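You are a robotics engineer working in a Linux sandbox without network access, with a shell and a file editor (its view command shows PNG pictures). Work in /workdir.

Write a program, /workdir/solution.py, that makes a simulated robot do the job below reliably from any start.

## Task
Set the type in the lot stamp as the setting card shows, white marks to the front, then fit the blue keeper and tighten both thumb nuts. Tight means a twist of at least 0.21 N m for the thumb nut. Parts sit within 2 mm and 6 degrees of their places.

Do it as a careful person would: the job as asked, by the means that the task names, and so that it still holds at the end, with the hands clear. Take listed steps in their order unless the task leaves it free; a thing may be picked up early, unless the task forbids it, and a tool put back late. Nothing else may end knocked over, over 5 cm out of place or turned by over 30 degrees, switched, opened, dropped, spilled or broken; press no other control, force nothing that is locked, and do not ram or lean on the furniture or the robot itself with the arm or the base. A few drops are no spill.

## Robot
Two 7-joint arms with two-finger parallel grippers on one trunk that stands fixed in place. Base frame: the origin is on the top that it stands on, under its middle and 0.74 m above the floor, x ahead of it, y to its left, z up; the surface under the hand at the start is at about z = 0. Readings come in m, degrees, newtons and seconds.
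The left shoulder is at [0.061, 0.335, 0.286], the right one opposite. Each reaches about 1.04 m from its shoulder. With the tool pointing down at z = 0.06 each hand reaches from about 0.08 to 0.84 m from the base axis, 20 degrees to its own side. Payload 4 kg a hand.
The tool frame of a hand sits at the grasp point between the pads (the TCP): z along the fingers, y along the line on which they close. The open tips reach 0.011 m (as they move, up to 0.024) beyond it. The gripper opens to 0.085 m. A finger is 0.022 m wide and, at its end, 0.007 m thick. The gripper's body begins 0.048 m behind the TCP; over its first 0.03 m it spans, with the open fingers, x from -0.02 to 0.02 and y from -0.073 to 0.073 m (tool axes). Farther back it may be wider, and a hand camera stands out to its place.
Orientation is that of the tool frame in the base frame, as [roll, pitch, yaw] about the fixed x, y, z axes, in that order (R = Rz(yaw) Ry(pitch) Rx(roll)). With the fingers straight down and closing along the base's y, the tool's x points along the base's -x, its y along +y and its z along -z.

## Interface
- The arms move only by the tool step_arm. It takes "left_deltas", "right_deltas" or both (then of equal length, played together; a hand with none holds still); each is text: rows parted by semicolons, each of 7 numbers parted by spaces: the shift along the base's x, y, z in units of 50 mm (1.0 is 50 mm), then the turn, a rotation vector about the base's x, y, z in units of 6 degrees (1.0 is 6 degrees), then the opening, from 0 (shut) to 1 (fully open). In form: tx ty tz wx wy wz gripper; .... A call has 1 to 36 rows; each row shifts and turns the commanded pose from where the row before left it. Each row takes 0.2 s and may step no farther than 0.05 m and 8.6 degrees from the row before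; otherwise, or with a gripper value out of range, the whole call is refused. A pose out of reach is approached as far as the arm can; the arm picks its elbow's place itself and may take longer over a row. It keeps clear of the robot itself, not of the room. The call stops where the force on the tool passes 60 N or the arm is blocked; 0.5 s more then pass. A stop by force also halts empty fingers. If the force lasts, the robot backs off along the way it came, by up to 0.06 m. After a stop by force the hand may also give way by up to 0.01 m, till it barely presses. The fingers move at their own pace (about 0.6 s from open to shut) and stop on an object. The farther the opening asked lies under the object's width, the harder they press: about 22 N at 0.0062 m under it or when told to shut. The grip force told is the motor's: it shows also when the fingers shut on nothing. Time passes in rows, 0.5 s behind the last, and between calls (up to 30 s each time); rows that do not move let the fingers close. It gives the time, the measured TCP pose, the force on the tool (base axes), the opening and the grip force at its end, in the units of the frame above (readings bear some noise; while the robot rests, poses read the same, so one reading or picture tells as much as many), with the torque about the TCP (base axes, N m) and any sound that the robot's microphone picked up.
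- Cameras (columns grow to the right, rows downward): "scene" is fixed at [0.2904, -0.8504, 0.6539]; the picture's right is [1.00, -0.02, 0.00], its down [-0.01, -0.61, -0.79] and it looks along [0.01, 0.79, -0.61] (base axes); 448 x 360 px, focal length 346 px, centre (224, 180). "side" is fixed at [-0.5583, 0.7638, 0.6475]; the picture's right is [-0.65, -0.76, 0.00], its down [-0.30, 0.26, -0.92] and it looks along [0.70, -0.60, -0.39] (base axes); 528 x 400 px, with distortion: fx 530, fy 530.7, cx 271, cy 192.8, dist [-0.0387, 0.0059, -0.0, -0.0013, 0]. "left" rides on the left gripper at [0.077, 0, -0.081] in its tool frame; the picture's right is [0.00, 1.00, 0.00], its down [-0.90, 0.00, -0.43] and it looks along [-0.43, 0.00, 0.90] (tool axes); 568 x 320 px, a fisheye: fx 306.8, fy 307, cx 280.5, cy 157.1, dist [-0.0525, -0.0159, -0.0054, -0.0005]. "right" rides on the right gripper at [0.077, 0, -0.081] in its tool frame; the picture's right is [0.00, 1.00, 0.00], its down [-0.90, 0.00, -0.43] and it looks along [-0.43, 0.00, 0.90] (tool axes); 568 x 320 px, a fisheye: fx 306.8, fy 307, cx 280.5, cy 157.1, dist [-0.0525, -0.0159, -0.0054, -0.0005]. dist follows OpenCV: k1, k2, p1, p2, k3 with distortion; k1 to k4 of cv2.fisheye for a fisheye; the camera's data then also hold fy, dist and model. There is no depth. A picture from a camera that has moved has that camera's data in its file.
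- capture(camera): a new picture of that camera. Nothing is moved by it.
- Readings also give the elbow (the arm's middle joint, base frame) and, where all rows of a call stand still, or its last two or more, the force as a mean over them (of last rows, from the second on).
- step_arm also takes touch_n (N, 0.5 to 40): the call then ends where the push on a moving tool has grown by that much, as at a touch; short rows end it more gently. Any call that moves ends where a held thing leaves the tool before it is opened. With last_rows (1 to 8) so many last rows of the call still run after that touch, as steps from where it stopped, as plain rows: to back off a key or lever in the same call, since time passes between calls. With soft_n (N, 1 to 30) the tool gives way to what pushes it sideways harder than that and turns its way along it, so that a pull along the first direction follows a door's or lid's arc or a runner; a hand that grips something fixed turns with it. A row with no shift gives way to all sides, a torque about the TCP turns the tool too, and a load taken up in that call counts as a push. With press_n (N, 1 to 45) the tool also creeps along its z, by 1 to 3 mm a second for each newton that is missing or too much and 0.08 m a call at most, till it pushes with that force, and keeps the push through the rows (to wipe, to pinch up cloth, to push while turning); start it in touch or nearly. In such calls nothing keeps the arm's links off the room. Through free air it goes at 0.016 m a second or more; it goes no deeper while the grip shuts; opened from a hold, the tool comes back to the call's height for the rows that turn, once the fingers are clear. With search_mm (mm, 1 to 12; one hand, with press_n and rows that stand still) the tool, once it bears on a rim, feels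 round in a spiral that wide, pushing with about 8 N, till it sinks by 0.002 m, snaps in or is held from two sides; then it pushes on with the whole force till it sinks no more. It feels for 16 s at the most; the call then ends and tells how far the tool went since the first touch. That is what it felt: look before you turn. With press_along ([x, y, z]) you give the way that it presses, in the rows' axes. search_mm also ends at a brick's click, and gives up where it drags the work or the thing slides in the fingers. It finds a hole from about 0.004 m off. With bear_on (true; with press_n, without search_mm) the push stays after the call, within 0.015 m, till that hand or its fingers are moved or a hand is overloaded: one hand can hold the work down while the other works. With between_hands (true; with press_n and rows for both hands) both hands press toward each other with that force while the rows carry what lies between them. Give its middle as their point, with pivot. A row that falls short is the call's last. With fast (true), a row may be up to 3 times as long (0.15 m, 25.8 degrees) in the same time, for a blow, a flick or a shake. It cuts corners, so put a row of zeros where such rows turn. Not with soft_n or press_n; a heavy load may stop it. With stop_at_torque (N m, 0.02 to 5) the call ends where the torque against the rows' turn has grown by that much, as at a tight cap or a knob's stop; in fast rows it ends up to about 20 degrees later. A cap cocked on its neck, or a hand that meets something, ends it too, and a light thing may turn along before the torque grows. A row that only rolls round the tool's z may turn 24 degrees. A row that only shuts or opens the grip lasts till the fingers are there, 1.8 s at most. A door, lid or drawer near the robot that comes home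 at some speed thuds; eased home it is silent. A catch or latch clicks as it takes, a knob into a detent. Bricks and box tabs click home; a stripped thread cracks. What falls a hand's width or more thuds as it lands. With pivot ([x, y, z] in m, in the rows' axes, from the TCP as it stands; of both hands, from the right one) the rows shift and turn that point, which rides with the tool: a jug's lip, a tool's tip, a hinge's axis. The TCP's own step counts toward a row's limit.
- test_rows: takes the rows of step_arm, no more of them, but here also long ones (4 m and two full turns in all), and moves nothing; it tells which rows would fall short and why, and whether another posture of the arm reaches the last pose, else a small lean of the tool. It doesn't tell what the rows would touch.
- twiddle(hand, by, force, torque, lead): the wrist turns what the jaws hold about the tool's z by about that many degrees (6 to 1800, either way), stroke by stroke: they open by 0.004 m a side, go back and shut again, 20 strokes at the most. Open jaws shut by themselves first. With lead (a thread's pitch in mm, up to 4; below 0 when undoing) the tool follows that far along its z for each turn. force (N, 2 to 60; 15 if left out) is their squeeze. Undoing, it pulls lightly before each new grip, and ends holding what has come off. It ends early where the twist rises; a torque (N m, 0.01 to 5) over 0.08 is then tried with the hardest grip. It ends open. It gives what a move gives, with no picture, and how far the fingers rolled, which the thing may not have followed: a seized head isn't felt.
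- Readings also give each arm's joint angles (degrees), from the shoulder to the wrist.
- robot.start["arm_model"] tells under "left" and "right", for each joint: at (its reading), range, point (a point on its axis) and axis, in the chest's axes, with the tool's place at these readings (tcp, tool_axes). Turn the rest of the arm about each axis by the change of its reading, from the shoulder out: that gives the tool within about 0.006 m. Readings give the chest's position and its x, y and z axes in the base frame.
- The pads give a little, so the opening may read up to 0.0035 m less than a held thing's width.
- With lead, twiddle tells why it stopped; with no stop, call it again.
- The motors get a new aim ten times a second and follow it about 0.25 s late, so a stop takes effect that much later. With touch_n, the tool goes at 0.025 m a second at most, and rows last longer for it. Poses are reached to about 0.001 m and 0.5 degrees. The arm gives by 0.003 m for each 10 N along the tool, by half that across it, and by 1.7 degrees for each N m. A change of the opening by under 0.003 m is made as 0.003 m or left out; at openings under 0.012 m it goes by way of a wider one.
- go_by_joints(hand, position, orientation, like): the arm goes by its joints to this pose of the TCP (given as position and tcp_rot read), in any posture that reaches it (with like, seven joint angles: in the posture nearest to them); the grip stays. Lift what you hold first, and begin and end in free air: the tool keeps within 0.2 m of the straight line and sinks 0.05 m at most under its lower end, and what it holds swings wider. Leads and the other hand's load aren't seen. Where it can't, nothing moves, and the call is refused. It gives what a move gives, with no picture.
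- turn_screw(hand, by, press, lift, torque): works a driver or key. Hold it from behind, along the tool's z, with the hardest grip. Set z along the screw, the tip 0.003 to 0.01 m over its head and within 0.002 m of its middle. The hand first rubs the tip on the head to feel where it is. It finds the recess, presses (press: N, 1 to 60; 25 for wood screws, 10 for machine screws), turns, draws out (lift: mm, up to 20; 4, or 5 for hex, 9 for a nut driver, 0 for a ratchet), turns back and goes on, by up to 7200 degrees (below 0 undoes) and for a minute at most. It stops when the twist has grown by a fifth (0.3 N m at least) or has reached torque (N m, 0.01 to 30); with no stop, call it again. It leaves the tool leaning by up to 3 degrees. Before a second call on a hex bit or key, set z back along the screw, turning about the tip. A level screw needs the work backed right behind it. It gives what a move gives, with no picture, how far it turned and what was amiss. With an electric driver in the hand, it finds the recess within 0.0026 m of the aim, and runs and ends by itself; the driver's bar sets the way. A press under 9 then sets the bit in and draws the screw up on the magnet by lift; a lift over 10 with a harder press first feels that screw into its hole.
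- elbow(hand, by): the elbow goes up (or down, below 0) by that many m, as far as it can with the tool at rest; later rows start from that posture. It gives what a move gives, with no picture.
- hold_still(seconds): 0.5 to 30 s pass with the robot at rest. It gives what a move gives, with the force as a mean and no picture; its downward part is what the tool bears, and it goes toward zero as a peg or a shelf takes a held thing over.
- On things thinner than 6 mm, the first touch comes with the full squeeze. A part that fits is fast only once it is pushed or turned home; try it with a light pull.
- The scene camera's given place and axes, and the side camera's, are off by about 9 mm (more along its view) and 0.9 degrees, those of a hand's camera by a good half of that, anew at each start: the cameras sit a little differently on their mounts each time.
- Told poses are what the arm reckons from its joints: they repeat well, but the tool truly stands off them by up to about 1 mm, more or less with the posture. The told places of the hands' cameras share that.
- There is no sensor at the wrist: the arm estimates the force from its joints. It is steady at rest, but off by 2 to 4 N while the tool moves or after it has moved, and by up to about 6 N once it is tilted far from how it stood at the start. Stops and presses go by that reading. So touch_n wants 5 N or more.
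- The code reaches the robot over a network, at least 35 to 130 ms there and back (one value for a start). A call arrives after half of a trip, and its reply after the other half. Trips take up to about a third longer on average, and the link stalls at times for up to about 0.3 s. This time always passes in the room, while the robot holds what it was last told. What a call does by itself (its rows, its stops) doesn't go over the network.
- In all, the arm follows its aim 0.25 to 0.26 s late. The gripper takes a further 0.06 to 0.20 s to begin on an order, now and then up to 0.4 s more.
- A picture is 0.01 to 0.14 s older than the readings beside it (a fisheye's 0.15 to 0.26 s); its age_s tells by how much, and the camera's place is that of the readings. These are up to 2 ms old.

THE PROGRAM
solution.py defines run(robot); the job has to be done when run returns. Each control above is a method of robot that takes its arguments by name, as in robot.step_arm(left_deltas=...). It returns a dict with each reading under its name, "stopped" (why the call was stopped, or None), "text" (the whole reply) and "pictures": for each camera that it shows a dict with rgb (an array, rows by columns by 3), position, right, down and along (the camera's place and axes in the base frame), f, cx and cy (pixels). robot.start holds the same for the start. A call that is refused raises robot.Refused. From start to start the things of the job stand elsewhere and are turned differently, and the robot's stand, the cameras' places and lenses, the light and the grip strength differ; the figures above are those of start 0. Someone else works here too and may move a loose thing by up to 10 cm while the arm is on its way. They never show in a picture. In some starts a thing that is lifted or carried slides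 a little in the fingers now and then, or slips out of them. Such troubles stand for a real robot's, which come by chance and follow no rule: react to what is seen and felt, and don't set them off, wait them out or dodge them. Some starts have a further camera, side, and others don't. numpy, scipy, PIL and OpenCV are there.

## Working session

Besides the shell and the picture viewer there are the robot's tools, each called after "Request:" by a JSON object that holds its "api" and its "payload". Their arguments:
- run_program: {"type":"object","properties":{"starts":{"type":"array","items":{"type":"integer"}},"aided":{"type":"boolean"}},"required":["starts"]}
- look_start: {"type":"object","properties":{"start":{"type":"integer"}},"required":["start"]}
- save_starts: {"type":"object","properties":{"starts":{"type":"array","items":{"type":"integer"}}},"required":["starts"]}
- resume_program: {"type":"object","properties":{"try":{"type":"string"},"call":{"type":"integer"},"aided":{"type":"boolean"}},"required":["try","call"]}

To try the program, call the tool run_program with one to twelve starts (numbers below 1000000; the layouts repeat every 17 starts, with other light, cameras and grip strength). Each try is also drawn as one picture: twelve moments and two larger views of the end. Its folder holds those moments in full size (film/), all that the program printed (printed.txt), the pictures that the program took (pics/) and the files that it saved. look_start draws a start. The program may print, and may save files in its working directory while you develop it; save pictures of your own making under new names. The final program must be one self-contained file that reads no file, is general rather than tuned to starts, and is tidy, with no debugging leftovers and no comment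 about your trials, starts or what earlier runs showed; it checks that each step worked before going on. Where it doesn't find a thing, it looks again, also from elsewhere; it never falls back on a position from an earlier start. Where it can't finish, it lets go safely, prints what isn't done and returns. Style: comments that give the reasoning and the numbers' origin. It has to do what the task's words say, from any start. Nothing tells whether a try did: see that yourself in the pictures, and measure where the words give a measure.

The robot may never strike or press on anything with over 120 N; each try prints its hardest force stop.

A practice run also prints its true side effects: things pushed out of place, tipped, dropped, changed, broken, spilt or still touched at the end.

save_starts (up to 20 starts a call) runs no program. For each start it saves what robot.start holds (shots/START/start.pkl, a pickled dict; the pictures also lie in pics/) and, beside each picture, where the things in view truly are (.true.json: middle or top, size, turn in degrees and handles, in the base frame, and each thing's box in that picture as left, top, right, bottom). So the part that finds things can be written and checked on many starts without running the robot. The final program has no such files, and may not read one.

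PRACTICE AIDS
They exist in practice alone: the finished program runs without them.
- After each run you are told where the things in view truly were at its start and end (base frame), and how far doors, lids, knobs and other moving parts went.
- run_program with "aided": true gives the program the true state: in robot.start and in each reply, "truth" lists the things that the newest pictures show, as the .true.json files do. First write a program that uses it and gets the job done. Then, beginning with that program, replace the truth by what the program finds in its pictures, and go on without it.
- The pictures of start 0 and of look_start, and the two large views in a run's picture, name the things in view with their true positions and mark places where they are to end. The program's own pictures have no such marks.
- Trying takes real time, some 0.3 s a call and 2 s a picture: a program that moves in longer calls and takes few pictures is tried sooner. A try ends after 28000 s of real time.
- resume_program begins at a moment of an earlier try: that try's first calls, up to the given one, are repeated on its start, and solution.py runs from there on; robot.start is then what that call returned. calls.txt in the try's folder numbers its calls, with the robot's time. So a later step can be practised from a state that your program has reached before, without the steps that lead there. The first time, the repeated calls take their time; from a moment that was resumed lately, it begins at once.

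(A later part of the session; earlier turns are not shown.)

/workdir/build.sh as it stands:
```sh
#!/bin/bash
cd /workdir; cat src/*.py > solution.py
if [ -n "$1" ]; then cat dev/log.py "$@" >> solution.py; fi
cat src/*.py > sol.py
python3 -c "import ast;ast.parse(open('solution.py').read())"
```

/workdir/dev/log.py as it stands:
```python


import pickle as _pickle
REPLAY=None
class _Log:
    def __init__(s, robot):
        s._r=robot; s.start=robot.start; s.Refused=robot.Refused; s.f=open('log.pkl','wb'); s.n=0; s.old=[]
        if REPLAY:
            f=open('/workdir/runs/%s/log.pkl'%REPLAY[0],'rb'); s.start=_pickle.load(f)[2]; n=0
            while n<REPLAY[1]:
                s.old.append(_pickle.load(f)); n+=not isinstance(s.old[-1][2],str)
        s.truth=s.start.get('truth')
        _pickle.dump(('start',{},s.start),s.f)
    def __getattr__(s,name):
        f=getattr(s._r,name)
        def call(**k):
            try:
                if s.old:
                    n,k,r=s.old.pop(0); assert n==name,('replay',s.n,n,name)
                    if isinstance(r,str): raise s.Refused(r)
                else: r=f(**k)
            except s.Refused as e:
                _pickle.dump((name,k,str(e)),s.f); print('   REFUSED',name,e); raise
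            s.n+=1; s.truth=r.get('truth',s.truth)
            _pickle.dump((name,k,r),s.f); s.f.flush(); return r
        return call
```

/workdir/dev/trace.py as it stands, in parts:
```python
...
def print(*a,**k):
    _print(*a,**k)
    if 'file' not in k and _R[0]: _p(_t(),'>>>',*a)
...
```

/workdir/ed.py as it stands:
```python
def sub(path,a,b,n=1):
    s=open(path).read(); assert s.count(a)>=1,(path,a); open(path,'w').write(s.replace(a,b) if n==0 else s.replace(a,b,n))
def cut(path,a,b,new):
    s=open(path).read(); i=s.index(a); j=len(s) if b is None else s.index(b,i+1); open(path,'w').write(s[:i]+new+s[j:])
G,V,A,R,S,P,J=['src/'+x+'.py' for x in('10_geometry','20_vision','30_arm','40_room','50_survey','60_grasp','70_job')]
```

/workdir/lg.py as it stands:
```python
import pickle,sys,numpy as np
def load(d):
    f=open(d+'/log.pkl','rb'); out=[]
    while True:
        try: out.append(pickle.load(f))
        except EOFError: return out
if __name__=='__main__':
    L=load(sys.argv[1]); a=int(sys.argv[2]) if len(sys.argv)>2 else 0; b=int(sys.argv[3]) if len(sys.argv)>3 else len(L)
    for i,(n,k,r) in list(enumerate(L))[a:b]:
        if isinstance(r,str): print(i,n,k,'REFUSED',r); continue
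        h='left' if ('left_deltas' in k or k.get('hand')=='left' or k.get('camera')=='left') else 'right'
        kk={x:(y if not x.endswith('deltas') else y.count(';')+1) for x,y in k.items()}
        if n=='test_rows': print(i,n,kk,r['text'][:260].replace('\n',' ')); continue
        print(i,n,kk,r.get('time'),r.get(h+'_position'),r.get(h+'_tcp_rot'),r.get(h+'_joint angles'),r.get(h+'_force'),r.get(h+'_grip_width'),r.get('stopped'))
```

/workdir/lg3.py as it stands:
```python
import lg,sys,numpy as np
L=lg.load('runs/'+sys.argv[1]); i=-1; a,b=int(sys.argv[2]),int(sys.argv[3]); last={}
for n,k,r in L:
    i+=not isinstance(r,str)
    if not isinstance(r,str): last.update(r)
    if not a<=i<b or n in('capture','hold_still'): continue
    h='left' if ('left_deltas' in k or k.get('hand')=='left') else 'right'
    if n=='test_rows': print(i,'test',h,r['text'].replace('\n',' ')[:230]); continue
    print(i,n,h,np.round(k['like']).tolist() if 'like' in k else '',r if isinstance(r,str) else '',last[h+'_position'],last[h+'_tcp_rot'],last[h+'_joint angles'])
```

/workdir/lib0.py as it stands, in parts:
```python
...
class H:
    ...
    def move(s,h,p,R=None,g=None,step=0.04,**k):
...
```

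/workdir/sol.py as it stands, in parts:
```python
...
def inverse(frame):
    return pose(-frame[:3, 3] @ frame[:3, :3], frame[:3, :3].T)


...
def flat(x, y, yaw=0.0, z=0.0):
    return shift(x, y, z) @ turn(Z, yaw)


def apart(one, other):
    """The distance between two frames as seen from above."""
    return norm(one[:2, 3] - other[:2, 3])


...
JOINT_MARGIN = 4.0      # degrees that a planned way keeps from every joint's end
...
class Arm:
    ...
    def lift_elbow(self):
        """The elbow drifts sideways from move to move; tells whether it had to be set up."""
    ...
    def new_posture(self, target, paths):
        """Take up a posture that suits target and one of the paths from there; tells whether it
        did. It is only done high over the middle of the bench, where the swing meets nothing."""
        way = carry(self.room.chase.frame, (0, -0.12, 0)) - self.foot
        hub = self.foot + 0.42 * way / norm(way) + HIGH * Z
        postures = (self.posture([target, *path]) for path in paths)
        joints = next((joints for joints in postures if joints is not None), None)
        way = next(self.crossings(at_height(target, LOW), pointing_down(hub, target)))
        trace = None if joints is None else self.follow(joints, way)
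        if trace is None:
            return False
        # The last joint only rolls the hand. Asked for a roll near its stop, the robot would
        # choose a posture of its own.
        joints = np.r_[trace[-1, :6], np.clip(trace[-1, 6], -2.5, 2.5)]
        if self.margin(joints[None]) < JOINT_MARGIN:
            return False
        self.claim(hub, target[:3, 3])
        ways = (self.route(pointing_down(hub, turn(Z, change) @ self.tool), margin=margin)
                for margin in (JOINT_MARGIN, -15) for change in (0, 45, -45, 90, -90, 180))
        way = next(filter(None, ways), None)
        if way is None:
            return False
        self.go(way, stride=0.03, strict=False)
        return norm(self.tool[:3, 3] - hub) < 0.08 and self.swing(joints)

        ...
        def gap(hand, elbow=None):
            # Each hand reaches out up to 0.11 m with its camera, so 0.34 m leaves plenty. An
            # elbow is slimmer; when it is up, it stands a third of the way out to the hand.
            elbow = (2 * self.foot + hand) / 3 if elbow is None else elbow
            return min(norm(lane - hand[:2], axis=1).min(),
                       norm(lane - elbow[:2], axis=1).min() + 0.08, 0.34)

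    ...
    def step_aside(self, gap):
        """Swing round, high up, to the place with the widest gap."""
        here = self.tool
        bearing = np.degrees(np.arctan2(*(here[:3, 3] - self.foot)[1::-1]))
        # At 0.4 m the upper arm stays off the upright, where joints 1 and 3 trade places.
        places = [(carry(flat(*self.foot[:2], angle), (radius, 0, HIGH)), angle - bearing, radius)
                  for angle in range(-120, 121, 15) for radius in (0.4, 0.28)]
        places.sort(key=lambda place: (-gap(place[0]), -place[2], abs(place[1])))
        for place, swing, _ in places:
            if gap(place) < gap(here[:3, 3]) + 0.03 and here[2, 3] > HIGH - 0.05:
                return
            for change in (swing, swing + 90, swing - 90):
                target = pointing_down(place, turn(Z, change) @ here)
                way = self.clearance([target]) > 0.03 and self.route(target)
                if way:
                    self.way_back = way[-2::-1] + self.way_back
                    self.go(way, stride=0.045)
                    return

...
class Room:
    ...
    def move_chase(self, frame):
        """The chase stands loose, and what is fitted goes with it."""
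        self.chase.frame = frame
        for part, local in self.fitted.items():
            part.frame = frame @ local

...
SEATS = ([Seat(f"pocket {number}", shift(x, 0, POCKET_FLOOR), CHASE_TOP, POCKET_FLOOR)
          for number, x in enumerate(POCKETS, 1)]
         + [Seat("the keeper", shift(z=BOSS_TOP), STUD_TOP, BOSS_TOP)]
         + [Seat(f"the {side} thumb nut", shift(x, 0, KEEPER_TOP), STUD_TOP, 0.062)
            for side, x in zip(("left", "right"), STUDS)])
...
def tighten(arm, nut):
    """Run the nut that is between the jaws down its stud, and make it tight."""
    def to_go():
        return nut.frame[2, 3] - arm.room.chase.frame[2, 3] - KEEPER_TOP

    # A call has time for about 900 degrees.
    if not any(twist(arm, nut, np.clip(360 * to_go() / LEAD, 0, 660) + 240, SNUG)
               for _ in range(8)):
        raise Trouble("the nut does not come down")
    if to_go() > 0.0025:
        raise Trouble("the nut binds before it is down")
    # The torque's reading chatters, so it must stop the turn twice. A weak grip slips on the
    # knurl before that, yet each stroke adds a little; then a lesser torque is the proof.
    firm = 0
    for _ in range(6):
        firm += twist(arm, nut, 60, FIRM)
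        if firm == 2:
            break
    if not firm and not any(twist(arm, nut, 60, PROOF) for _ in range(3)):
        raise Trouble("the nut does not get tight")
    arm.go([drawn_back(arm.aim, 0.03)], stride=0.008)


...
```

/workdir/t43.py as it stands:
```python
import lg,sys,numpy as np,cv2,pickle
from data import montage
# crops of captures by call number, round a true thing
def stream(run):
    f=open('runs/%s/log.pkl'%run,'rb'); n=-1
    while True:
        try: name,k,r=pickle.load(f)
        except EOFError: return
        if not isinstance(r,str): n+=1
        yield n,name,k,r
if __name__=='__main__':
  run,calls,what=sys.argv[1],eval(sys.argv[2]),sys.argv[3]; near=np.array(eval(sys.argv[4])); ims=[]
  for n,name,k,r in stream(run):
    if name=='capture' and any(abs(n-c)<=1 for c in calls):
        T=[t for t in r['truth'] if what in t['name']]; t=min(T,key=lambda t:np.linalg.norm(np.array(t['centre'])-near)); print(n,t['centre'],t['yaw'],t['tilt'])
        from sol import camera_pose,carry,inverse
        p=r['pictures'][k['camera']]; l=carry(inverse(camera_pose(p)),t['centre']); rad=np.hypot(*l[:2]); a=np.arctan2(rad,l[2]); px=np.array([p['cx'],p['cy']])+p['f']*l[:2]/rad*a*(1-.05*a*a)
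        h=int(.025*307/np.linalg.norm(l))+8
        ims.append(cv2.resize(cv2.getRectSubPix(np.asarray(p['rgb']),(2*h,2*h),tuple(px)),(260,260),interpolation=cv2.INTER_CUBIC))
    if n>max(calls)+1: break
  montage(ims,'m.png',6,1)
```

```bash
cd /workdir; python3 lg3.py 046_start35 0 683 | grep -v " test " | grep left | cut -c1-200 | tail -42
```

```text
9 step_arm left   [0.3094, 0.3186, 0.3886] [-179.8, -24.9, 179.9] [-50.8, 33.9, -91.6, 85.1, 17.5, 114.1, 138.1]
13 step_arm left   [0.4065, 0.5302, 0.3598] [180.0, 0.0, -147.6] [-78.4, 36.5, -90.2, 81.6, 36.8, 96.9, 140.8]
19 step_arm left   [-0.14, 0.6753, 0.36] [179.8, -0.1, -57.5] [-168.2, 38.0, -92.5, 81.6, 38.5, 98.3, 138.9]
35 step_arm left   [0.4399, 0.2216, 0.2274] [-180.0, -0.3, 61.7] [-16.9, 22.5, -44.8, 101.4, 17.9, 63.3, -95.6]
36 step_arm left   [0.3246, 0.0382, 0.1955] [-180.0, -0.2, 89.9] [20.1, 23.4, -37.6, 104.9, 16.9, 57.4, -154.5]
40 step_arm left   [0.3295, 0.1117, 0.1642] [179.9, -0.3, -128.9] [-12.3, 56.1, -94.3, 115.3, 57.1, 79.4, 27.7]
41 step_arm left   [0.3279, 0.1281, 0.1573] [-179.8, 0.0, 179.7] [-12.7, 65.9, -103.3, 118.1, 62.7, 89.4, 72.2]
45 step_arm left   [0.3267, -0.0723, 0.1592] [-179.9, 0.2, -179.7] [17.7, 67.0, -91.6, 90.6, 67.2, 91.2, 70.8]
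49 step_arm left   [0.3238, 0.0314, 0.1589] [-179.9, 0.0, -90.0] [2.3, 51.8, -82.4, 106.9, 54.2, 73.8, -11.3]
53 step_arm left   [0.406, 0.5305, 0.3606] [179.8, 0.2, -11.5] [-77.6, 40.6, -95.8, 81.3, 41.0, 100.5, 0.4]
86 step_arm left   [-0.0439, 0.7162, 0.3607] [179.7, -0.2, 63.5] [-152.0, 44.0, -100.6, 81.5, 44.3, 103.3, -3.2]
94 step_arm left   [0.1724, 0.4643, 0.152] [-179.9, 35.0, 139.6] [-147.5, 40.1, -75.8, 137.2, 8.7, 46.3, -75.7]
95 step_arm left   [0.1723, 0.4647, 0.1497] [-179.9, 35.0, 139.5] [-147.0, 40.3, -75.1, 137.3, 9.1, 45.9, -75.7]
99 step_arm left   [0.2134, 0.2813, 0.1492] [180.0, 35.0, -74.4] [-3.5, 57.2, -86.1, 129.4, 41.3, 93.1, -41.1]
100 step_arm left   [0.1909, 0.2424, 0.1495] [-179.9, 35.1, -124.7] [29.0, 55.7, -91.5, 139.9, 44.0, 93.8, -35.1]
103 elbow left   [0.191, 0.2422, 0.1495] [-179.8, 35.1, -124.7] [78.9, 15.5, -4.4, 141.3, 29.3, 54.9, 17.5]
105 step_arm left   [0.2378, -0.0515, 0.3592] [179.8, -0.1, -124.7] [65.0, 14.9, 0.5, 79.4, -0.3, 85.8, 60.2]
106 go_by_joints left [27.0, 24.0, -58.0, 78.0, 20.0, 89.0, 96.0]  [0.2374, -0.0509, 0.3604] [180.0, 0.1, 179.9] [27.6, 23.4, -57.8, 78.2, 19.7, 88.8, 96.6]
108 step_arm left   [0.347, 0.3199, 0.1329] [-179.9, 11.9, -180.0] [-39.7, 12.9, -48.0, 139.0, 28.8, 22.9, 147.7]
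112 step_arm left   [0.3852, 0.3193, 0.1481] [180.0, -12.1, 179.9] [-31.7, 31.8, -47.4, 110.2, 23.0, 61.6, 153.1]
116 step_arm left   [0.1847, -0.1117, 0.1393] [-179.9, -0.1, -90.0] [78.4, 30.7, 6.3, 98.7, -4.0, 50.8, 19.5]
120 step_arm left   [0.188, -0.1147, 0.1392] [-179.9, 0.0, -179.9] [62.5, 32.5, -17.0, 97.3, 11.5, 51.8, 95.9]
127 step_arm left   [0.2756, -0.3988, 0.1135] [179.6, -35.1, -89.7] [66.0, 52.4, -4.7, 72.1, -22.3, 24.4, 39.8]
131 step_arm left   [0.2753, -0.3727, 0.2112] [-180.0, -34.9, -89.9] [67.2, 42.2, -0.8, 72.7, -21.7, 34.1, 36.9]
135 step_arm left   [0.2381, -0.051, 0.3604] [-179.9, -0.2, -90.0] [70.3, 14.4, 7.5, 79.9, -1.9, 85.6, 27.1]
136 go_by_joints left [65.0, 15.0, 0.0, 80.0, -0.0, 86.0, -143.0]  [0.2378, -0.0509, 0.3605] [179.8, -0.1, 78.5] [66.2, 14.6, 1.7, 79.6, -0.2, 85.8, -143.0]
138 step_arm left   [0.2741, -0.3885, 0.2181] [-179.8, 14.9, 90.0] [71.7, 58.8, 2.1, 28.8, -7.0, 78.5, -160.3]
142 step_arm left   [0.2374, -0.0508, 0.3599] [-179.8, 0.1, 90.0] [67.7, 14.6, 4.0, 79.7, -1.2, 85.7, -153.7]
143 go_by_joints left [87.0, 15.0, 30.0, 80.0, -8.0, 86.0, 33.0]  [0.2377, -0.051, 0.3597] [-179.9, 0.1, -89.8] [83.0, 15.1, 24.7, 80.2, -6.1, 86.1, 31.2]
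145 step_arm left   [0.2396, -0.2656, 0.1146] [-179.9, -35.1, 179.7] [58.2, 68.1, -2.9, 35.9, -27.2, 94.8, 122.9]
149 step_arm left   [0.1779, -0.2413, 0.1356] [179.7, 5.2, 38.4] [103.1, 53.5, 57.4, 75.2, -50.0, 74.8, -82.4]
150 step_arm left   [0.1639, -0.2356, 0.1374] [-180.0, 15.1, 89.9] [110.0, 45.3, 55.5, 92.9, -54.1, 54.2, -126.7]
154 step_arm left   [0.2297, -0.3026, 0.14] [179.8, 0.2, -90.0] [81.9, 56.7, 20.4, 47.2, -17.4, 78.6, 23.3]
158 step_arm left   [0.2655, -0.3053, 0.1339] [179.9, -14.9, -179.8] [64.8, 65.8, -4.2, 29.0, -9.8, 91.2, 113.4]
162 step_arm left   [0.235, -0.3086, 0.138] [179.8, -3.1, 38.6] [90.0, 62.6, 47.5, 43.2, -37.9, 85.9, -98.4]
163 step_arm left   [0.2281, -0.309, 0.1385] [-179.9, 0.1, 89.8] [91.3, 62.4, 52.1, 46.4, -44.7, 85.7, -146.2]
167 step_arm left   [0.4116, 0.5164, 0.3153] [-179.7, 0.0, -167.0] [26.4, 29.7, 86.4, 92.2, -29.9, 86.5, -131.4]
168 step_arm left   [0.1326, 0.5993, 0.3587] [-179.8, -0.3, -120.1] [18.3, 20.5, 121.6, 102.6, -17.3, 88.9, -134.5]
169 elbow left   [0.1327, 0.5996, 0.3589] [-179.8, -0.2, -120.1] [63.6, 6.7, 148.1, 102.1, -3.6, 84.0, -154.8]
170 elbow left   [0.1325, 0.5995, 0.3589] [-179.9, -0.2, -120.1] [63.5, 6.8, 148.0, 102.1, -3.6, 84.0, -154.8]
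174 step_arm left   [-0.1404, 0.6763, 0.3596] [-179.8, 0.1, -75.4] [37.6, -12.3, 156.0, 84.1, 4.8, 84.7, -166.2]
682 step_arm left   [0.5492, 0.1908, 0.2762] [-179.9, -0.1, 149.1] [174.8, -31.3, 148.1, 74.8, 16.2, 78.6, -175.3]
```

```bash
cd /workdir; cat > t57.py <<'EOF'
# joint statistics over runs: how often the shoulder is flipped, and grip force
import sys,glob,pickle,numpy as np
from t43 import stream
for d in sorted(glob.glob('runs/'+sys.argv[1]+'*')):
    Q={'left':[],'right':[]}; g=0; n_el=n_j=0
    for n,name,k,r in stream(d[5:]):
        if isinstance(r,str): continue
        if name=='start': lim=r['arm_model']['left']['range']
        n_el+=name=='elbow'; n_j+=name=='go_by_joints'
        for h in Q:
            if h+'_joint angles' in r: Q[h].append(r[h+'_joint angles']); g=max(g,r[h+'_gripper_force'] if name=='step_arm' else 0)
    print(d[5:],'grip %.0f'%g,'elbow',n_el,'swing',n_j,*['%s q1 %.0f..%.0f q2 %.0f q3 %.0f..%.0f |'%(h[0],*np.percentile(np.array(q)[:,0],(0,100)),np.array(q)[:,1].min(),*np.percentile(np.array(q)[:,2],(0,100))) for h,q in Q.items()])
print(lim)
EOF
python3 t57.py 046; python3 t57.py 039; python3 t57.py 045;  cat mock.py dry.py
```

```text
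046_start33 grip 38 elbow 1 swing 2 l q1 -46..78 q2 12 q3 -69..38 | r q1 -168..67 q2 -67 q3 -142..78 |
046_start34 grip 42 elbow 1 swing 0 l q1 -121..58 q2 -77 q3 -144..24 | r q1 -78..79 q2 6 q3 -95..70 |
046_start35 grip 25 elbow 6 swing 6 l q1 -168..176 q2 -46 q3 -103..156 | r q1 -168..104 q2 7 q3 -107..57 |
046_start36 grip 26 elbow 0 swing 0 l q1 -57..58 q2 12 q3 -53..24 | r q1 -62..78 q2 13 q3 -66..67 |
046_start37 grip 37 elbow 0 swing 0 l q1 -73..53 q2 12 q3 -64..8 | r q1 -78..79 q2 12 q3 -95..57 |
046_start38 grip 40 elbow 0 swing 0 l q1 -99..75 q2 12 q3 -79..38 | r q1 -69..77 q2 -9 q3 -112..75 |
046_start39 grip 38 elbow 1 swing 5 l q1 -140..69 q2 -73 q3 -136..32 | r q1 -71..176 q2 -40 q3 -64..154 |
046_start40 grip 37 elbow 1 swing 0 l q1 -66..77 q2 12 q3 -65..32 | r q1 -147..69 q2 -20 q3 -150..70 |
[[-175.0, 175.0], [-126.0, 126.0], [-175.0, 175.0], [2.0, 145.0], [-175.0, 175.0], [-117.0, 117.0], [-175.0, 175.0]]
039_start23 grip 32 elbow 4 swing 5 l q1 -135..67 q2 -6 q3 -58..48 | r q1 -52..112 q2 -37 q3 -102..103 |
039_start25 grip 21 elbow 2 swing 0 l q1 -97..107 q2 12 q3 -75..50 | r q1 -78..72 q2 12 q3 -99..45 |
039_start26 grip 38 elbow 1 swing 3 l q1 -142..70 q2 18 q3 -96..-3 | r q1 -85..92 q2 6 q3 -113..73 |
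039_start27 grip 40 elbow 4 swing 7 l q1 -37..102 q2 4 q3 -111..84 | r q1 -78..57 q2 -42 q3 -87..93 |
039_start29 grip 28 elbow 0 swing 6 l q1 -64..70 q2 12 q3 -51..34 | r q1 -164..92 q2 -71 q3 -157..87 |
[[-175.0, 175.0], [-126.0, 126.0], [-175.0, 175.0], [2.0, 145.0], [-175.0, 175.0], [-117.0, 117.0], [-175.0, 175.0]]
045_start0 grip 22 elbow 1 swing 1 l q1 -64..60 q2 12 q3 -51..15 | r q1 -85..104 q2 6 q3 -112..31 |
045_start10 grip 35 elbow 4 swing 13 l q1 -42..101 q2 4 q3 -110..64 | r q1 -78..57 q2 -32 q3 -37..92 |
045_start5 grip 36 elbow 1 swing 3 l q1 -33..69 q2 12 q3 -45..24 | r q1 -152..105 q2 -76 q3 -125..133 |
[[-175.0, 175.0], [-126.0, 126.0], [-175.0, 175.0], [2.0, 145.0], [-175.0, 175.0], [-117.0, 117.0], [-175.0, 175.0]]
"""Kinematic stand-in built from the published arm model, for checking plans offline."""
import numpy as np,pickle
from sol import *
import lay
class Mock:
    class Refused(Exception): pass
    def __init__(s,n):
        s.start=lay.start(n); s.R=Room(s); s.arms={a.name:a for a in s.R.arms}
        s.q={k:a.joints for k,a in s.arms.items()}; s.w={k:.085 for k in s.q}; s.t=0; s.calls={}; s.least=1; s.bad=[]
    def cnt(s,k): s.calls[k]=s.calls.get(k,0)+1
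    def reply(s,stopped=None):
        r={'time':s.t,'stopped':stopped,'text':''}
        for k,a in s.arms.items():
            T,_,p=a.forward(s.q[k]); r[k+'_position']=T[:3,3].tolist(); r[k+'_tcp_rot']=Rotation.from_matrix(T[:3,:3]).as_euler('xyz',True).tolist()
            r[k+'_joint angles']=np.degrees(s.q[k]).round(2).tolist(); r[k+'_grip_width']=s.w[k]; r[k+'_elbow']=p[3]; r[k+'_force']=[0,0,0]
        return r
    def skel(s,k,q):
        T,_,p=s.arms[k].forward(q); P=[s.arms[k].foot,p[1],p[3],p[5],carry(T,(0,0,-.06))]
        return np.vstack([np.linspace(a,b,8) for a,b in zip(P,P[1:])]+[carry(T,[(.06,0,-.1)])])
    def gap(s,k,q):
        o='left' if k=='right' else 'right'
        return norm(s.skel(k,q)[:,None]-s.skel(o,s.q[o])[None],axis=2).min()-.095
    def sim(s,kw):
        k='left' if 'left_deltas' in kw else 'right'; a=s.arms[k]; T=a.forward(s.q[k])[0]; path=[]
        for r in kw[k+'_deltas'].split(';'):
            v=np.array(r.split(),float); T=advance(T,v[:3]*.05,np.radians(v[3:6]*6)); path.append(T)
        tr=a.follow(s.q[k],path)
        ok=tr is not None and (tr>a.limits[:,0]-.1*np.eye(7)[5]).all() and (tr<a.limits[:,1]).all()
        g=min(s.gap(k,q) for q in tr[::-2]) if ok else 0
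        return k,tr,ok,g,len(path),v[6]
    def test_rows(s,**kw):
        s.cnt('test'); k,tr,ok,g,n,_=s.sim(kw); return {'text':'every row is in reach' if ok and g>.01 else 'fall short'}
    def step_arm(s,**kw):
        s.cnt('step'); k,tr,ok,g,n,w=s.sim(kw); s.t+=n*.2+.5; s.w[k]=w*.085
        if not ok: s.bad.append('limit'); return s.reply('blocked')
        s.least=min(s.least,g); s.q[k]=tr[-1]; return s.reply()
    def hold_still(s,seconds): s.t+=seconds; return s.reply()
    def elbow(s,hand,by):
        s.cnt('elbow'); a=s.arms[hand]; q=s.q[hand]; T=a.forward(q)[0]
        for _ in range(60):
            _,J,p=a.forward(q); n=np.linalg.svd(J)[2][-1]
            c=[a.follow(q+d*.05*n,[T]) for d in(1,-1)]; c=[t[-1] for t in c if t is not None and (t[-1]>a.limits[:,0]).all() and (t[-1]<a.limits[:,1]).all()]
            c=[x for x in c if a.forward(x)[2][3,2]>p[3,2]+1e-5]
            if not c: break
            q=c[0]
        s.q[hand]=q; s.t+=3; return s.reply()
    def go_by_joints(s,hand,position,like,orientation):
        s.cnt('joints'); a=s.arms[hand]; tr=a.follow(np.radians(like),[pose(position,Rotation.from_euler('xyz',orientation,True).as_matrix())])
        if tr is None: raise s.Refused('no')
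        s.q[hand]=tr[-1]; s.t+=5; return s.reply()
import sys,time,numpy as np,lay
from sol import *
from mock import Mock
SEAT={}
for row,(x0,y) in zip(('12345','7CFGJ','KPR'),((-.384,-.08),(-.384,.03),(.216,.03))):
    for i,c in enumerate(row): SEAT[c]=(x0+.042*i,y)
CARDS={0:(0.568,-0.075,-85)}
def world(n):
    m=Mock(n); room=Room(m); T=lay.truths(n); C=lay.chase_of(T)
    room.chase=Thing(CHASE,C,'chase'); room.things=[room.chase]+[Thing(HOLDER,C@shift(x,y),'holder') for x,y in((-.3,-.08),(-.3,.03),(.3,.03))]
    room.things+=[Thing(TYPE,C@shift(*SEAT[c],.008),c) for c in SEAT]
    room.walls=[Thing(Shape([((-2,.33,0),(2,1,2))]),C)]
    card=C@shift(0,.14)
    for t in T:
        F=flat(*t['centre'][:2],t['yaw'])
        if 'card' in t['name']: card=F@shift(0,-.0965)
        if 'nut' in t['name']: room.things.append(Thing(NUT,F,'nut'))
        if 'keeper' in t['name']: room.things.append(Thing(KEEPER,F,'keeper'))
        if 'spacer' in t['name']:
            if t['tilt']==90: F=F@shift(z=.01)@turn(X,90)@shift(z=-.017)
            if t['tilt']==61: F=F@shift(z=.014)@turn(Y,-61)@shift(z=-.017)
            room.things.append(Thing(SPACER,F,'_'))
    room.walls.append(Thing(CARD,card@turn(X,62)))
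    room.worker=room.arms[n!=10]
    for a in room.arms: a.calibrated=True
    return m,room
def do(m,room,part,goals,log):
    for k in range(4):
        t=time.time(); final=True
        mv=direct_move(room,part,goals)
        if mv is None: final=False; mv=detour(room,part)
        if mv is None: log.append(part.name+':NONE'); return
        a=mv.arm; log.append('%s:%s%d/%d%s'%(part.name,a.name[0],slant(mv.pick).round(),slant(mv.place).round(),'' if final else '*'))
        try:
            a.set_grip(.085); a.travel(overhead(mv.pick),[mv.pick]); a.set_grip(mv.grasp.width); a.go([mv.pick]); room.things.remove(part); a.load=part; a.hold=inverse(mv.grasp.tool)
            a.go([overhead(mv.pick)]); a.travel(overhead(mv.place),[mv.place]); a.go([mv.place]); a.load=None; part.frame=mv.goal; part.set_aside=True; room.things.append(part); a.go([overhead(mv.place)])
        except Trouble as e: log.append('TROUBLE(%s)'%e); a.load=None; return
        if time.time()-t>8: log.append('[%ds]'%(time.time()-t))
        if final: return
if __name__=='__main__':
  for n in map(int,sys.argv[1:]):
    t=time.time(); m,room=world(n); C=room.chase.frame; log=[]; done=[]
    for a in room.arms: a.go([at_height(a.tool,.36)])
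    for c,x in list(zip('1KRG_3452_7P',POCKETS))+[('keeper',0),('nut',-.122),('nut',.122)]:
        p=[t for t in room.things if t.name==c and t not in done][0]; done.append(p)
        G=C@shift(x,0,{'keeper':.046,'nut':.054}.get(c,.02))
        do(m,room,p,G,log)
    print(n,' '.join(log),'|',round(m.t),m.calls,round(m.least,3),m.bad,round(time.time()-t))
```

```bash
cd /workdir; cp -r src src_bak5; cat > e.py <<'EOF'
from ed import *
sub(A,'''        """Swing round, high up, to the place with the widest gap."""
        here = self.tool
''','''        """Swing round, high up, to the place with the widest gap."""
        # With the elbow out to one side, a long swing winds the shoulder up to its stops.
        self.lift_elbow()
        here = self.tool
''')
sub(A,'''for margin in (JOINT_MARGIN, -15) for change''','''for margin in (JOINT_MARGIN, -15, -60) for change''')
sub(J,'''    if not firm and not any(''','''    if firm < 2 and not any(''')
EOF
python3 e.py; cat > dev/shove.py <<'EOF'
# dev only: falsify the belief about the chase now and then, as if someone had moved it
_rng2=np.random.default_rng(); _when=set(_rng2.choice(12,1).tolist()+_rng2.choice([12,13,14],1).tolist()); _lift2=lift
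def lift(move):
    r=_lift2(move); room=move.arm.room; n=len(room.fitted)
    if n in _when and apart(move.goal,room.chase.frame@SEATS[n].frame)<.003:
        _when.discard(n); a=_rng2.uniform(np.pi*.9,np.pi*2.1); d=_rng2.uniform(.04,.09)
        D=room.chase.frame@flat(d*np.cos(a),d*np.sin(a),_rng2.uniform(-12,12))@inverse(room.chase.frame)
        room.move_chase(D@room.chase.frame); move.goal=D@move.goal; move.place=D@move.place; print('SHOVE',n,round(d,3),round(np.degrees(a)))
    return r
EOF
./build.sh dev/trace.py dev/shove.py
```

```text
(no output)
```

Request:
{"api": "run_program", "payload": {"starts": [35,3,7,10], "aided": true}}

```text
start 35: the program ran to its end; ended at 2432 s after 1026 calls; force stops 0; side effects: none; picture: runs/047_start35/film.png
truly, at the start (base frame, m): letter p type middle [0.355, -0.238, 0.027], turned -90.0 degrees; figure seven type middle [0.355, 0.404, 0.027], turned -90.0 degrees; brass spacer middle [0.273, -0.47, 0.017], turned 72.0 degrees; figure two type middle [0.245, 0.362, 0.027], turned -90.0 degrees; figure five type middle [0.245, 0.236, 0.027], turned -90.0 degrees; figure four type middle [0.245, 0.278, 0.027], turned -90.0 degrees; figure three type middle [0.245, 0.32, 0.027], turned -90.0 degrees; brass spacer middle [0.163, -0.267, 0.017], turned -57.0 degrees; letter g type middle [0.355, 0.278, 0.027], turned -90.0 degrees; letter r type middle [0.355, -0.28, 0.027], turned -90.0 degrees; letter k type middle [0.355, -0.196, 0.027], turned -90.0 degrees; figure one type middle [0.245, 0.404, 0.027], turned -90.0 degrees; keeper plate middle [0.142, 0.067, 0.004], turned 72.0 degrees; thumb nut middle [0.183, -0.113, 0.008], turned -79.0 degrees; thumb nut middle [0.231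, -0.308, 0.008], turned 155.0 degrees; setting card middle [0.555, -0.096, 0.133], turned -91.0 degrees
truly, at the end (base frame, m): letter p type middle [0.325, -0.073, 0.039], turned -91.0 degrees; figure seven type middle [0.325, -0.056, 0.039], turned -90.0 degrees; brass spacer middle [0.324, 0.046, 0.037], turned -90.0 degrees; figure two type middle [0.325, -0.022, 0.039], turned -89.0 degrees; figure five type middle [0.325, -0.005, 0.039], turned -90.0 degrees; figure four type middle [0.325, 0.011, 0.039], turned -90.0 degrees; figure three type middle [0.325, 0.029, 0.039], turned -90.0 degrees; brass spacer middle [0.325, -0.039, 0.037], turned -90.0 degrees; letter g type middle [0.325, 0.062, 0.039], turned -90.0 degrees; letter r type middle [0.325, 0.08, 0.039], turned -90.0 degrees; letter k type middle [0.325, 0.097, 0.039], turned -90.0 degrees; figure one type middle [0.325, 0.114, 0.039], turned -90.0 degrees; keeper plate middle [0.325, 0.021, 0.05], turned -90.0 degrees; thumb nut middle [0.325, 0.142, 0.062], turned 104.0 degrees; thumb nut middle [0.325, -0.102, 0.062], turned 44.0 degrees; type chase middle [0.325, 0.02, 0.033], turned -90.0 degrees
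Trying again for pocket 1: the piece of type has slipped out of the fingers.
   REFUSED go_by_joints it found no way there; nothing moved
   REFUSED go_by_joints it found no way there; nothing moved
SHOVE 5 0.054 282
Trying again for pocket 6: the chase is not in its place.
Trying again for pocket 7: the piece of type has slipped out of the fingers.
Trying again for pocket 7: the right arm finds no way to [0.245 0.253 0.125].
Trying again for pocket 8: the fingers met something at the piece of type.
Trying again for the keeper: the keeper has slipped out of the fingers.
   REFUSED go_by_joints it found no way there; nothing moved
SHOVE 13 0.065 280
Trying again for the left thumb nut: the chase is not in its place.
The stamp is set, the keeper is on and both nuts are tight.

start 3: the program ran to its end; ended at 1331 s after 614 calls; force stops 0; side effects: none; picture: runs/047_start3/film.png
truly, at the start (base frame, m): letter p type middle [0.405, -0.288, 0.027], turned -90.0 degrees; figure seven type middle [0.405, 0.354, 0.027], turned -90.0 degrees; brass spacer middle [0.286, -0.148, 0.017], turned -107.0 degrees; figure two type middle [0.295, 0.312, 0.027], turned -90.0 degrees; figure five type middle [0.295, 0.186, 0.027], turned -90.0 degrees; figure four type middle [0.295, 0.228, 0.027], turned -90.0 degrees; figure three type middle [0.295, 0.27, 0.027], turned -90.0 degrees; brass spacer middle [0.226, -0.161, 0.017], turned 90.0 degrees; letter g type middle [0.405, 0.228, 0.027], turned -90.0 degrees; letter r type middle [0.405, -0.33, 0.027], turned -90.0 degrees; letter k type middle [0.405, -0.246, 0.027], turned -90.0 degrees; figure one type middle [0.295, 0.354, 0.027], turned -90.0 degrees; keeper plate middle [0.184,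 0.002, 0.004], turned -67.0 degrees; thumb nut middle [0.351, -0.272, 0.008], turned -85.0 degrees; thumb nut middle [0.337, -0.379, 0.008], turned -39.0 degrees; setting card middle [0.556, -0.028, 0.133], turned -91.0 degrees
truly, at the end (base frame, m): letter p type middle [0.375, -0.123, 0.039], turned -90.0 degrees; figure seven type middle [0.375, -0.106, 0.039], turned -90.0 degrees; brass spacer middle [0.375, -0.089, 0.037], turned -90.0 degrees; figure two type middle [0.375, -0.073, 0.039], turned -90.0 degrees; figure five type middle [0.375, -0.055, 0.039], turned -90.0 degrees; figure four type middle [0.375, -0.038, 0.039], turned -90.0 degrees; figure three type middle [0.375, -0.022, 0.039], turned -90.0 degrees; brass spacer middle [0.375, -0.005, 0.037], turned -90.0 degrees; letter g type middle [0.375, 0.013, 0.039], turned -90.0 degrees; letter r type middle [0.375, 0.03, 0.039], turned -90.0 degrees; letter k type middle [0.375, 0.047, 0.039], turned -90.0 degrees; figure one type middle [0.375, 0.064, 0.039], turned -90.0 degrees; keeper plate middle [0.374, -0.03, 0.05], turned 90.0 degrees; thumb nut middle [0.375, 0.092, 0.062], turned 163.0 degrees; thumb nut middle [0.375, -0.152, 0.062], turned 69.0 degrees; type chase middle [0.375, -0.03, 0.033], turned -90.0 degrees
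SHOVE 1 0.063 309
Trying again for pocket 2: the chase is not in its place.
SHOVE 14 0.047 252
Trying again for the right thumb nut: the nut could not be turned: the grip shut on nothing.
The stamp is set, the keeper is on and both nuts are tight.

start 7: the program ran to its end; ended at 2648 s after 1886 calls; force stops 0; side effects: none; picture: runs/047_start7/film.png
truly, at the start (base frame, m): letter p type middle [0.405, -0.288, 0.027], turned -90.0 degrees; figure seven type middle [0.405, 0.354, 0.027], turned -90.0 degrees; brass spacer middle [0.218, -0.293, 0.017], turned -141.0 degrees; figure two type middle [0.295, 0.312, 0.027], turned -90.0 degrees; figure five type middle [0.295, 0.186, 0.027], turned -90.0 degrees; figure four type middle [0.295, 0.228, 0.027], turned -90.0 degrees; figure three type middle [0.295, 0.27, 0.027], turned -90.0 degrees; brass spacer middle [0.257, -0.175, 0.017], turned -28.0 degrees; letter g type middle [0.405, 0.228, 0.027], turned -90.0 degrees; letter r type middle [0.405, -0.33, 0.027], turned -90.0 degrees; letter k type middle [0.405, -0.246, 0.027], turned -90.0 degrees; figure one type middle [0.295, 0.354, 0.027], turned -90.0 degrees; keeper plate middle [0.205, 0.002, 0.004], turned 101.0 degrees; thumb nut middle [0.279, -0.247, 0.008], turned 124.0 degrees; thumb nut middle [0.341, -0.286, 0.008], turned -63.0 degrees; letter j type middle [0.405, 0.186, 0.027], turned -90.0 degrees
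truly, at the end (base frame, m): letter p type middle [0.375, -0.123, 0.039], turned -90.0 degrees; figure seven type middle [0.375, -0.106, 0.039], turned -90.0 degrees; brass spacer middle [0.375, -0.004, 0.037], turned 90.0 degrees; figure two type middle [0.375, -0.072, 0.039], turned -90.0 degrees; figure five type middle [0.375, -0.055, 0.039], turned -90.0 degrees; figure four type middle [0.375, -0.038, 0.039], turned -90.0 degrees; figure three type middle [0.375, -0.021, 0.039], turned -90.0 degrees; brass spacer middle [0.375, -0.09, 0.037], turned -90.0 degrees; letter g type middle [0.375, 0.013, 0.039], turned -90.0 degrees; letter r type middle [0.375, 0.03, 0.039], turned -91.0 degrees; letter k type middle [0.375, 0.047, 0.039], turned -90.0 degrees; figure one type middle [0.375, 0.064, 0.039], turned -90.0 degrees; keeper plate middle [0.375, -0.029, 0.05], turned 90.0 degrees; thumb nut middle [0.375, -0.152, 0.062], turned 23.0 degrees; thumb nut middle [0.375, 0.092, 0.062], turned -179.0 degrees; type chase middle [0.375, -0.03, 0.033], turned -90.0 degrees
   REFUSED go_by_joints it found no way there; nothing moved
SHOVE 8 0.061 235
Trying again for pocket 9: the piece of type has slipped out of the fingers.
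Trying again for pocket 9: the right arm finds no way to [0.26  0.09  0.125].
SHOVE 12 0.048 314
Trying again for the keeper: the keeper does not go into its place.
Trying again for the keeper: the keeper has slipped out of the fingers.
The stamp is set, the keeper is on and both nuts are tight.

start 10: the program ran to its end; ended at 2487 s after 1160 calls; force stops 0; side effects: none; picture: runs/047_start10/film.png
truly, at the start (base frame, m): letter p type middle [0.224, -0.066, 0.027], turned -135.0 degrees; figure seven type middle [0.678, 0.388, 0.027], turned -135.0 degrees; brass spacer middle [0.09, -0.063, 0.017], turned -131.0 degrees; figure two type middle [0.571, 0.436, 0.027], turned -135.0 degrees; figure five type middle [0.482, 0.347, 0.027], turned -135.0 degrees; figure four type middle [0.511, 0.377, 0.027], turned -135.0 degrees; figure three type middle [0.541, 0.406, 0.027], turned -135.0 degrees; brass spacer middle [0.12, -0.08, 0.01], turned 40.0 degrees; letter g type middle [0.589, 0.299, 0.027], turned -135.0 degrees; letter r type middle [0.194, -0.096, 0.027], turned -135.0 degrees; letter k type middle [0.254, -0.036, 0.027], turned -135.0 degrees; figure one type middle [0.6, 0.466, 0.027], turned -135.0 degrees; keeper plate middle [0.268, 0.386, 0.004], turned 9.0 degrees; thumb nut middle [0.211, 0.074, 0.008], turned -155.0 degrees; thumb nut middle [0.123, 0.069, 0.008], turned 55.0 degrees; setting card middle [0.49, -0.034, 0.133], turned -131.0 degrees
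truly, at the end (base frame, m): letter p type middle [0.319, 0.072, 0.039], turned -136.0 degrees; figure seven type middle [0.332, 0.084, 0.039], turned -134.0 degrees; brass spacer middle [0.404, 0.156, 0.037], turned -135.0 degrees; figure two type middle [0.355, 0.108, 0.039], turned -136.0 degrees; figure five type middle [0.368, 0.12, 0.039], turned -135.0 degrees; figure four type middle [0.38, 0.132, 0.039], turned -136.0 degrees; figure three type middle [0.392, 0.144, 0.039], turned -135.0 degrees; brass spacer middle [0.343, 0.096, 0.037], turned 45.0 degrees; letter g type middle [0.416, 0.168, 0.039], turned -135.0 degrees; letter r type middle [0.428, 0.18, 0.039], turned -135.0 degrees; letter k type middle [0.44, 0.192, 0.039], turned -135.0 degrees; figure one type middle [0.452, 0.204, 0.039], turned -135.0 degrees; keeper plate middle [0.386, 0.138, 0.05], turned -135.0 degrees; thumb nut middle [0.299, 0.052, 0.062], turned 161.0 degrees; thumb nut middle [0.472, 0.224, 0.062], turned -85.0 degrees; type chase middle [0.385, 0.138, 0.033], turned -135.0 degrees
SHOVE 1 0.077 173
Trying again for pocket 2: the chase is not in its place.
Trying again for pocket 9: the piece of type has slipped out of the fingers.
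Trying again for pocket 10: the right arm finds no way to [0.302 0.196 0.15 ].
Trying again for pocket 10: the right arm finds no way to [0.302 0.196 0.15 ].
Trying again for pocket 12: the piece of type has slipped.
Trying again for the keeper: the keeper does not go into its place.
Trying again for the left thumb nut: the thumb nut has slipped out of the fingers.
Trying again for the left thumb nut: the thumb nut has slipped out of the fingers.
Trying again for the left thumb nut: the thumb nut is not in its place.
SHOVE 14 0.088 363
Trying again for the right thumb nut: the chase is not in its place.
The stamp is set, the keeper is on and both nuts are tight.
```

```bash
cd /workdir; python3 t57.py 047 | head -4; echo == 3; sed -n '/SHOVE 14/,/twiddle (900/p' runs/047_start3/trace.txt | cut -c1-150 | head -30; echo == 10;  sed -n '/check_row/,/install/p' runs/047_start10/trace.txt | cut -c1-150 | head -42; echo == 35; grep -B6 -A14 "fingers met something at the piece" runs/047_start35/trace.txt | cut -c1-150 | head -30
```

```text
047_start10 grip 36 elbow 8 swing 15 l q1 -46..101 q2 4 q3 -116..65 | r q1 5..112 q2 -44 q3 -61..94 |
047_start3 grip 39 elbow 1 swing 0 l q1 -56..59 q2 10 q3 -51..25 | r q1 -55..78 q2 6 q3 -103..58 |
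047_start35 grip 25 elbow 12 swing 14 l q1 -150..110 q2 -44 q3 -146..78 | r q1 -79..111 q2 6 q3 -89..73 |
047_start7 grip 22 elbow 30 swing 5 l q1 -136..62 q2 -71 q3 -147..41 | r q1 -116..113 q2 -73 q3 -108..75 |
== 3
 981.7 #530 >>> SHOVE 14 0.047 252
 987.2 #534 sight_load (121.2 -0.1 94.0|0.2 0.3) hold (-0.9 -0.1 -31.5|-0.0 0.0 0.0) sup 1.00 like 1.00
 987.2 #534 find_stud [-1.2 -2.3  0. ]
 987.2 #534 sight_seat sup  chase (327.2, -14.0, -79.4)
 989.6 #537 sight_load (122.6 0.8 70.4|0.2 0.2) hold (-0.9 -0.2 -31.5|-0.0 -0.0 0.0) sup 0.95 like 1.00
 991.9 #538 insert (122.3 0.3 57.7|0.2 0.3) F [1.3, 0.7, -2.3]
1012.4 #539 call right twiddle (900, 0.15, 110.0, [0.3497, -0.1344, 0.0862]) the grip shut on nothing
== 10
1351.3 #748 check_row 0.81/0.13 0.84/0.13 0.83/0.13 0.88/0.13 0.95/0.14 0.93/0.14 0.94/0.13 0.88/0.13 0.70/0.13 0.76/0.13
1355.2 #752 locate_chase sup 0.81 0.81 0.81 0.80 (385.2, 140.3, -134.75)
1355.2 #752 next_move == the keeper keeper left 10/10 
1366.8 #757 confirm True (-93.3 -256.2 0.0|143.6 0.0) sup 0.89 like 0.98
1371.3 #761 confirm True (-94.0 -256.0 0.0|143.6 0.0) sup 0.80 like 0.96
1376.1 #764 lift hold (1.6 -0.0 -24.7|-0.0 -10.1 0.0) w 43.9
1383.6 #768 sight_load (2.0 -0.3 99.9|0.2 0.1) hold (2.3 0.0 -24.7|-0.0 -9.6 -0.1) sup 0.76 like 0.91
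1383.6 #768 sight_seat sup  chase (385.2, 140.3, -134.75)
1386.3 #771 sight_load (1.2 -0.7 69.7|-0.2 0.3) hold (3.0 0.0 -24.7|-0.0 -9.4 -0.1) sup 0.78 like 0.90
1386.3 #771 sight_seat sup  chase (385.2, 140.3, -134.75)
1394.5 #773 wiggle 0.0014 (0.0 -0.1 65.9|-0.1 0.2)
1397.2 #777 sight_load (0.2 0.3 69.8|-0.1 0.7) hold (3.0 0.0 -24.8|-0.0 -8.8 -0.0) sup 0.80 like 0.91
1397.2 #777 sight_seat sup  chase (385.2, 140.3, -134.75)
1405.3 #779 wiggle 0.0028 (3.1 1.3 64.6|-0.2 0.5)
1405.3 #779 insert TROUBLE the keeper does not go into its place
1405.3 #779 >>> Trying again for the keeper: the keeper does not go into its place.
1426.1 #789 put_down 
1428.2 #790 free_hand 
1433.9 #794 locate_chase sup 0.88 0.88 0.88 0.88 (386.2, 138.6, -135.01)
1438.4 #798 confirm True (-76.9 -161.8 0.0|-179.5 0.0) sup 0.98 like 0.98
1438.4 #798 recover 
1442.0 #802 locate_chase sup 0.82 0.82 0.82 0.82 (386.1, 138.5, -134.99)
1442.0 #802 next_move == the keeper keeper left 0/0 
1454.2 #805 call left go_by_joints  
1458.5 #809 confirm True (-77.9 -161.8 0.0|-179.4 0.0) sup 0.90 like 0.99
1463.0 #813 confirm True (-77.9 -162.0 0.0|-179.4 0.0) sup 0.88 like 1.00
1467.6 #816 lift hold (-0.0 -0.0 -22.5|-0.0 0.1 -0.0) w 43.9
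1476.4 #820 sight_load (-0.2 0.3 102.6|0.4 0.6) hold (-0.1 0.1 -22.5|0.0 0.5 -0.0) sup 0.78 like 0.99
1476.4 #820 sight_seat sup  chase (386.1, 138.5, -134.99)
1479.0 #823 sight_load (0.2 0.8 69.9|-0.1 0.4) hold (-0.2 0.0 -22.5|0.0 0.7 -0.0) sup 0.76 like 0.99
1479.0 #823 sight_seat sup  chase (386.1, 138.5, -134.99)
1483.0 #824 insert (0.3 0.0 46.0|-0.1 0.3) F [0.7, 0.3, -5.6]
1487.0 #828 confirm True (-0.0 -0.1 46.0|-0.0 0.0) sup 0.96 like 0.99
1487.0 #828 next_move == the left thumb nut thumb nut left 45/30 DETOUR
1495.4 #832 confirm True (235.6 -142.1 -2.8|-166.6 14.9) sup 1.00 like 0.89
1500.1 #836 confirm True (235.6 -142.4 -2.8|-163.8 14.9) sup 0.93 like 0.82
1503.4 #838 lift TROUBLE the thumb nut has slipped out of the fingers
1503.4 #838 >>> Trying again for the left thumb nut: the thumb nut has slipped out of the fingers.
1508.4 #841 free_hand 
1513.9 #845 locate_chase sup 0.93 0.93 0.94 0.93 (384.3, 139.9, -135.24)
1519.1 #849 look_down [ 0.19 -0.17  0.  ]
1522.4 #853 look_down [ 0.29 -0.11  0.  ]
== 35
1158.3 #587 sight_load (8.5 0.1 36.2|-0.2 0.1) hold (-4.1 -0.6 -54.1|0.0 0.2 -0.0) sup  like 0.71
1158.3 #587 sight_seat sup 0.56 0.84 0.82 0.48 chase (324.4, 20.5, -90.01)
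1161.3 #588 insert (8.1 -0.3 14.4|-0.2 0.2) F [-0.3, 2.3, -1.7]
1165.2 #592 confirm True (8.6 0.4 20.0|-0.1 0.0) sup 0.91 like 0.83
1165.2 #592 next_move == pocket 8 piece of type right 0/0 
1169.3 #596 confirm True (-215.7 -79.9 8.0|0.1 0.0) sup 0.84 like 0.81
1172.3 #598 reach_round TROUBLE the fingers met something at the piece of type
1172.3 #598 >>> Trying again for pocket 8: the fingers met something at the piece of type.
1174.4 #599 free_hand 
1180.1 #603 locate_chase sup 0.97 0.97 0.97 0.97 (324.4, 20.5, -90.02)
1186.2 #607 confirm True (-215.9 -80.0 8.0|0.3 0.0) sup 0.86 like 0.77
1186.2 #607 recover 
1186.2 #607 next_move == pocket 8 piece of type left 16/16 
1188.3 #608 call right elbow  
1232.0 #614 confirm True (-215.2 -79.3 8.0|-0.4 0.0) sup 0.83 like 0.87
1237.2 #618 confirm True (-215.8 -79.3 8.0|-0.7 0.0) sup 0.91 like 0.88
1241.8 #621 lift hold (2.0 -0.0 -41.8|0.0 -15.9 0.0) w 19.9
1243.8 #622 call right elbow  
1280.6 #628 sight_load (26.4 0.1 84.9|0.1 0.5) hold (2.8 -0.2 -41.6|0.0 -15.9 -0.0) sup  like 0.91
1280.6 #628 sight_seat sup 0.87 0.97 0.68 0.97 chase (325.3, 19.9, -90.02)
1283.5 #631 sight_load (25.2 -0.2 36.8|0.1 0.2) hold (2.8 -0.2 -41.6|-0.0 -15.9 -0.0) sup  like 0.91
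1283.5 #631 sight_seat sup 0.54 0.69 0.66 0.45 chase (325.2, 20.5, -90.0)
```

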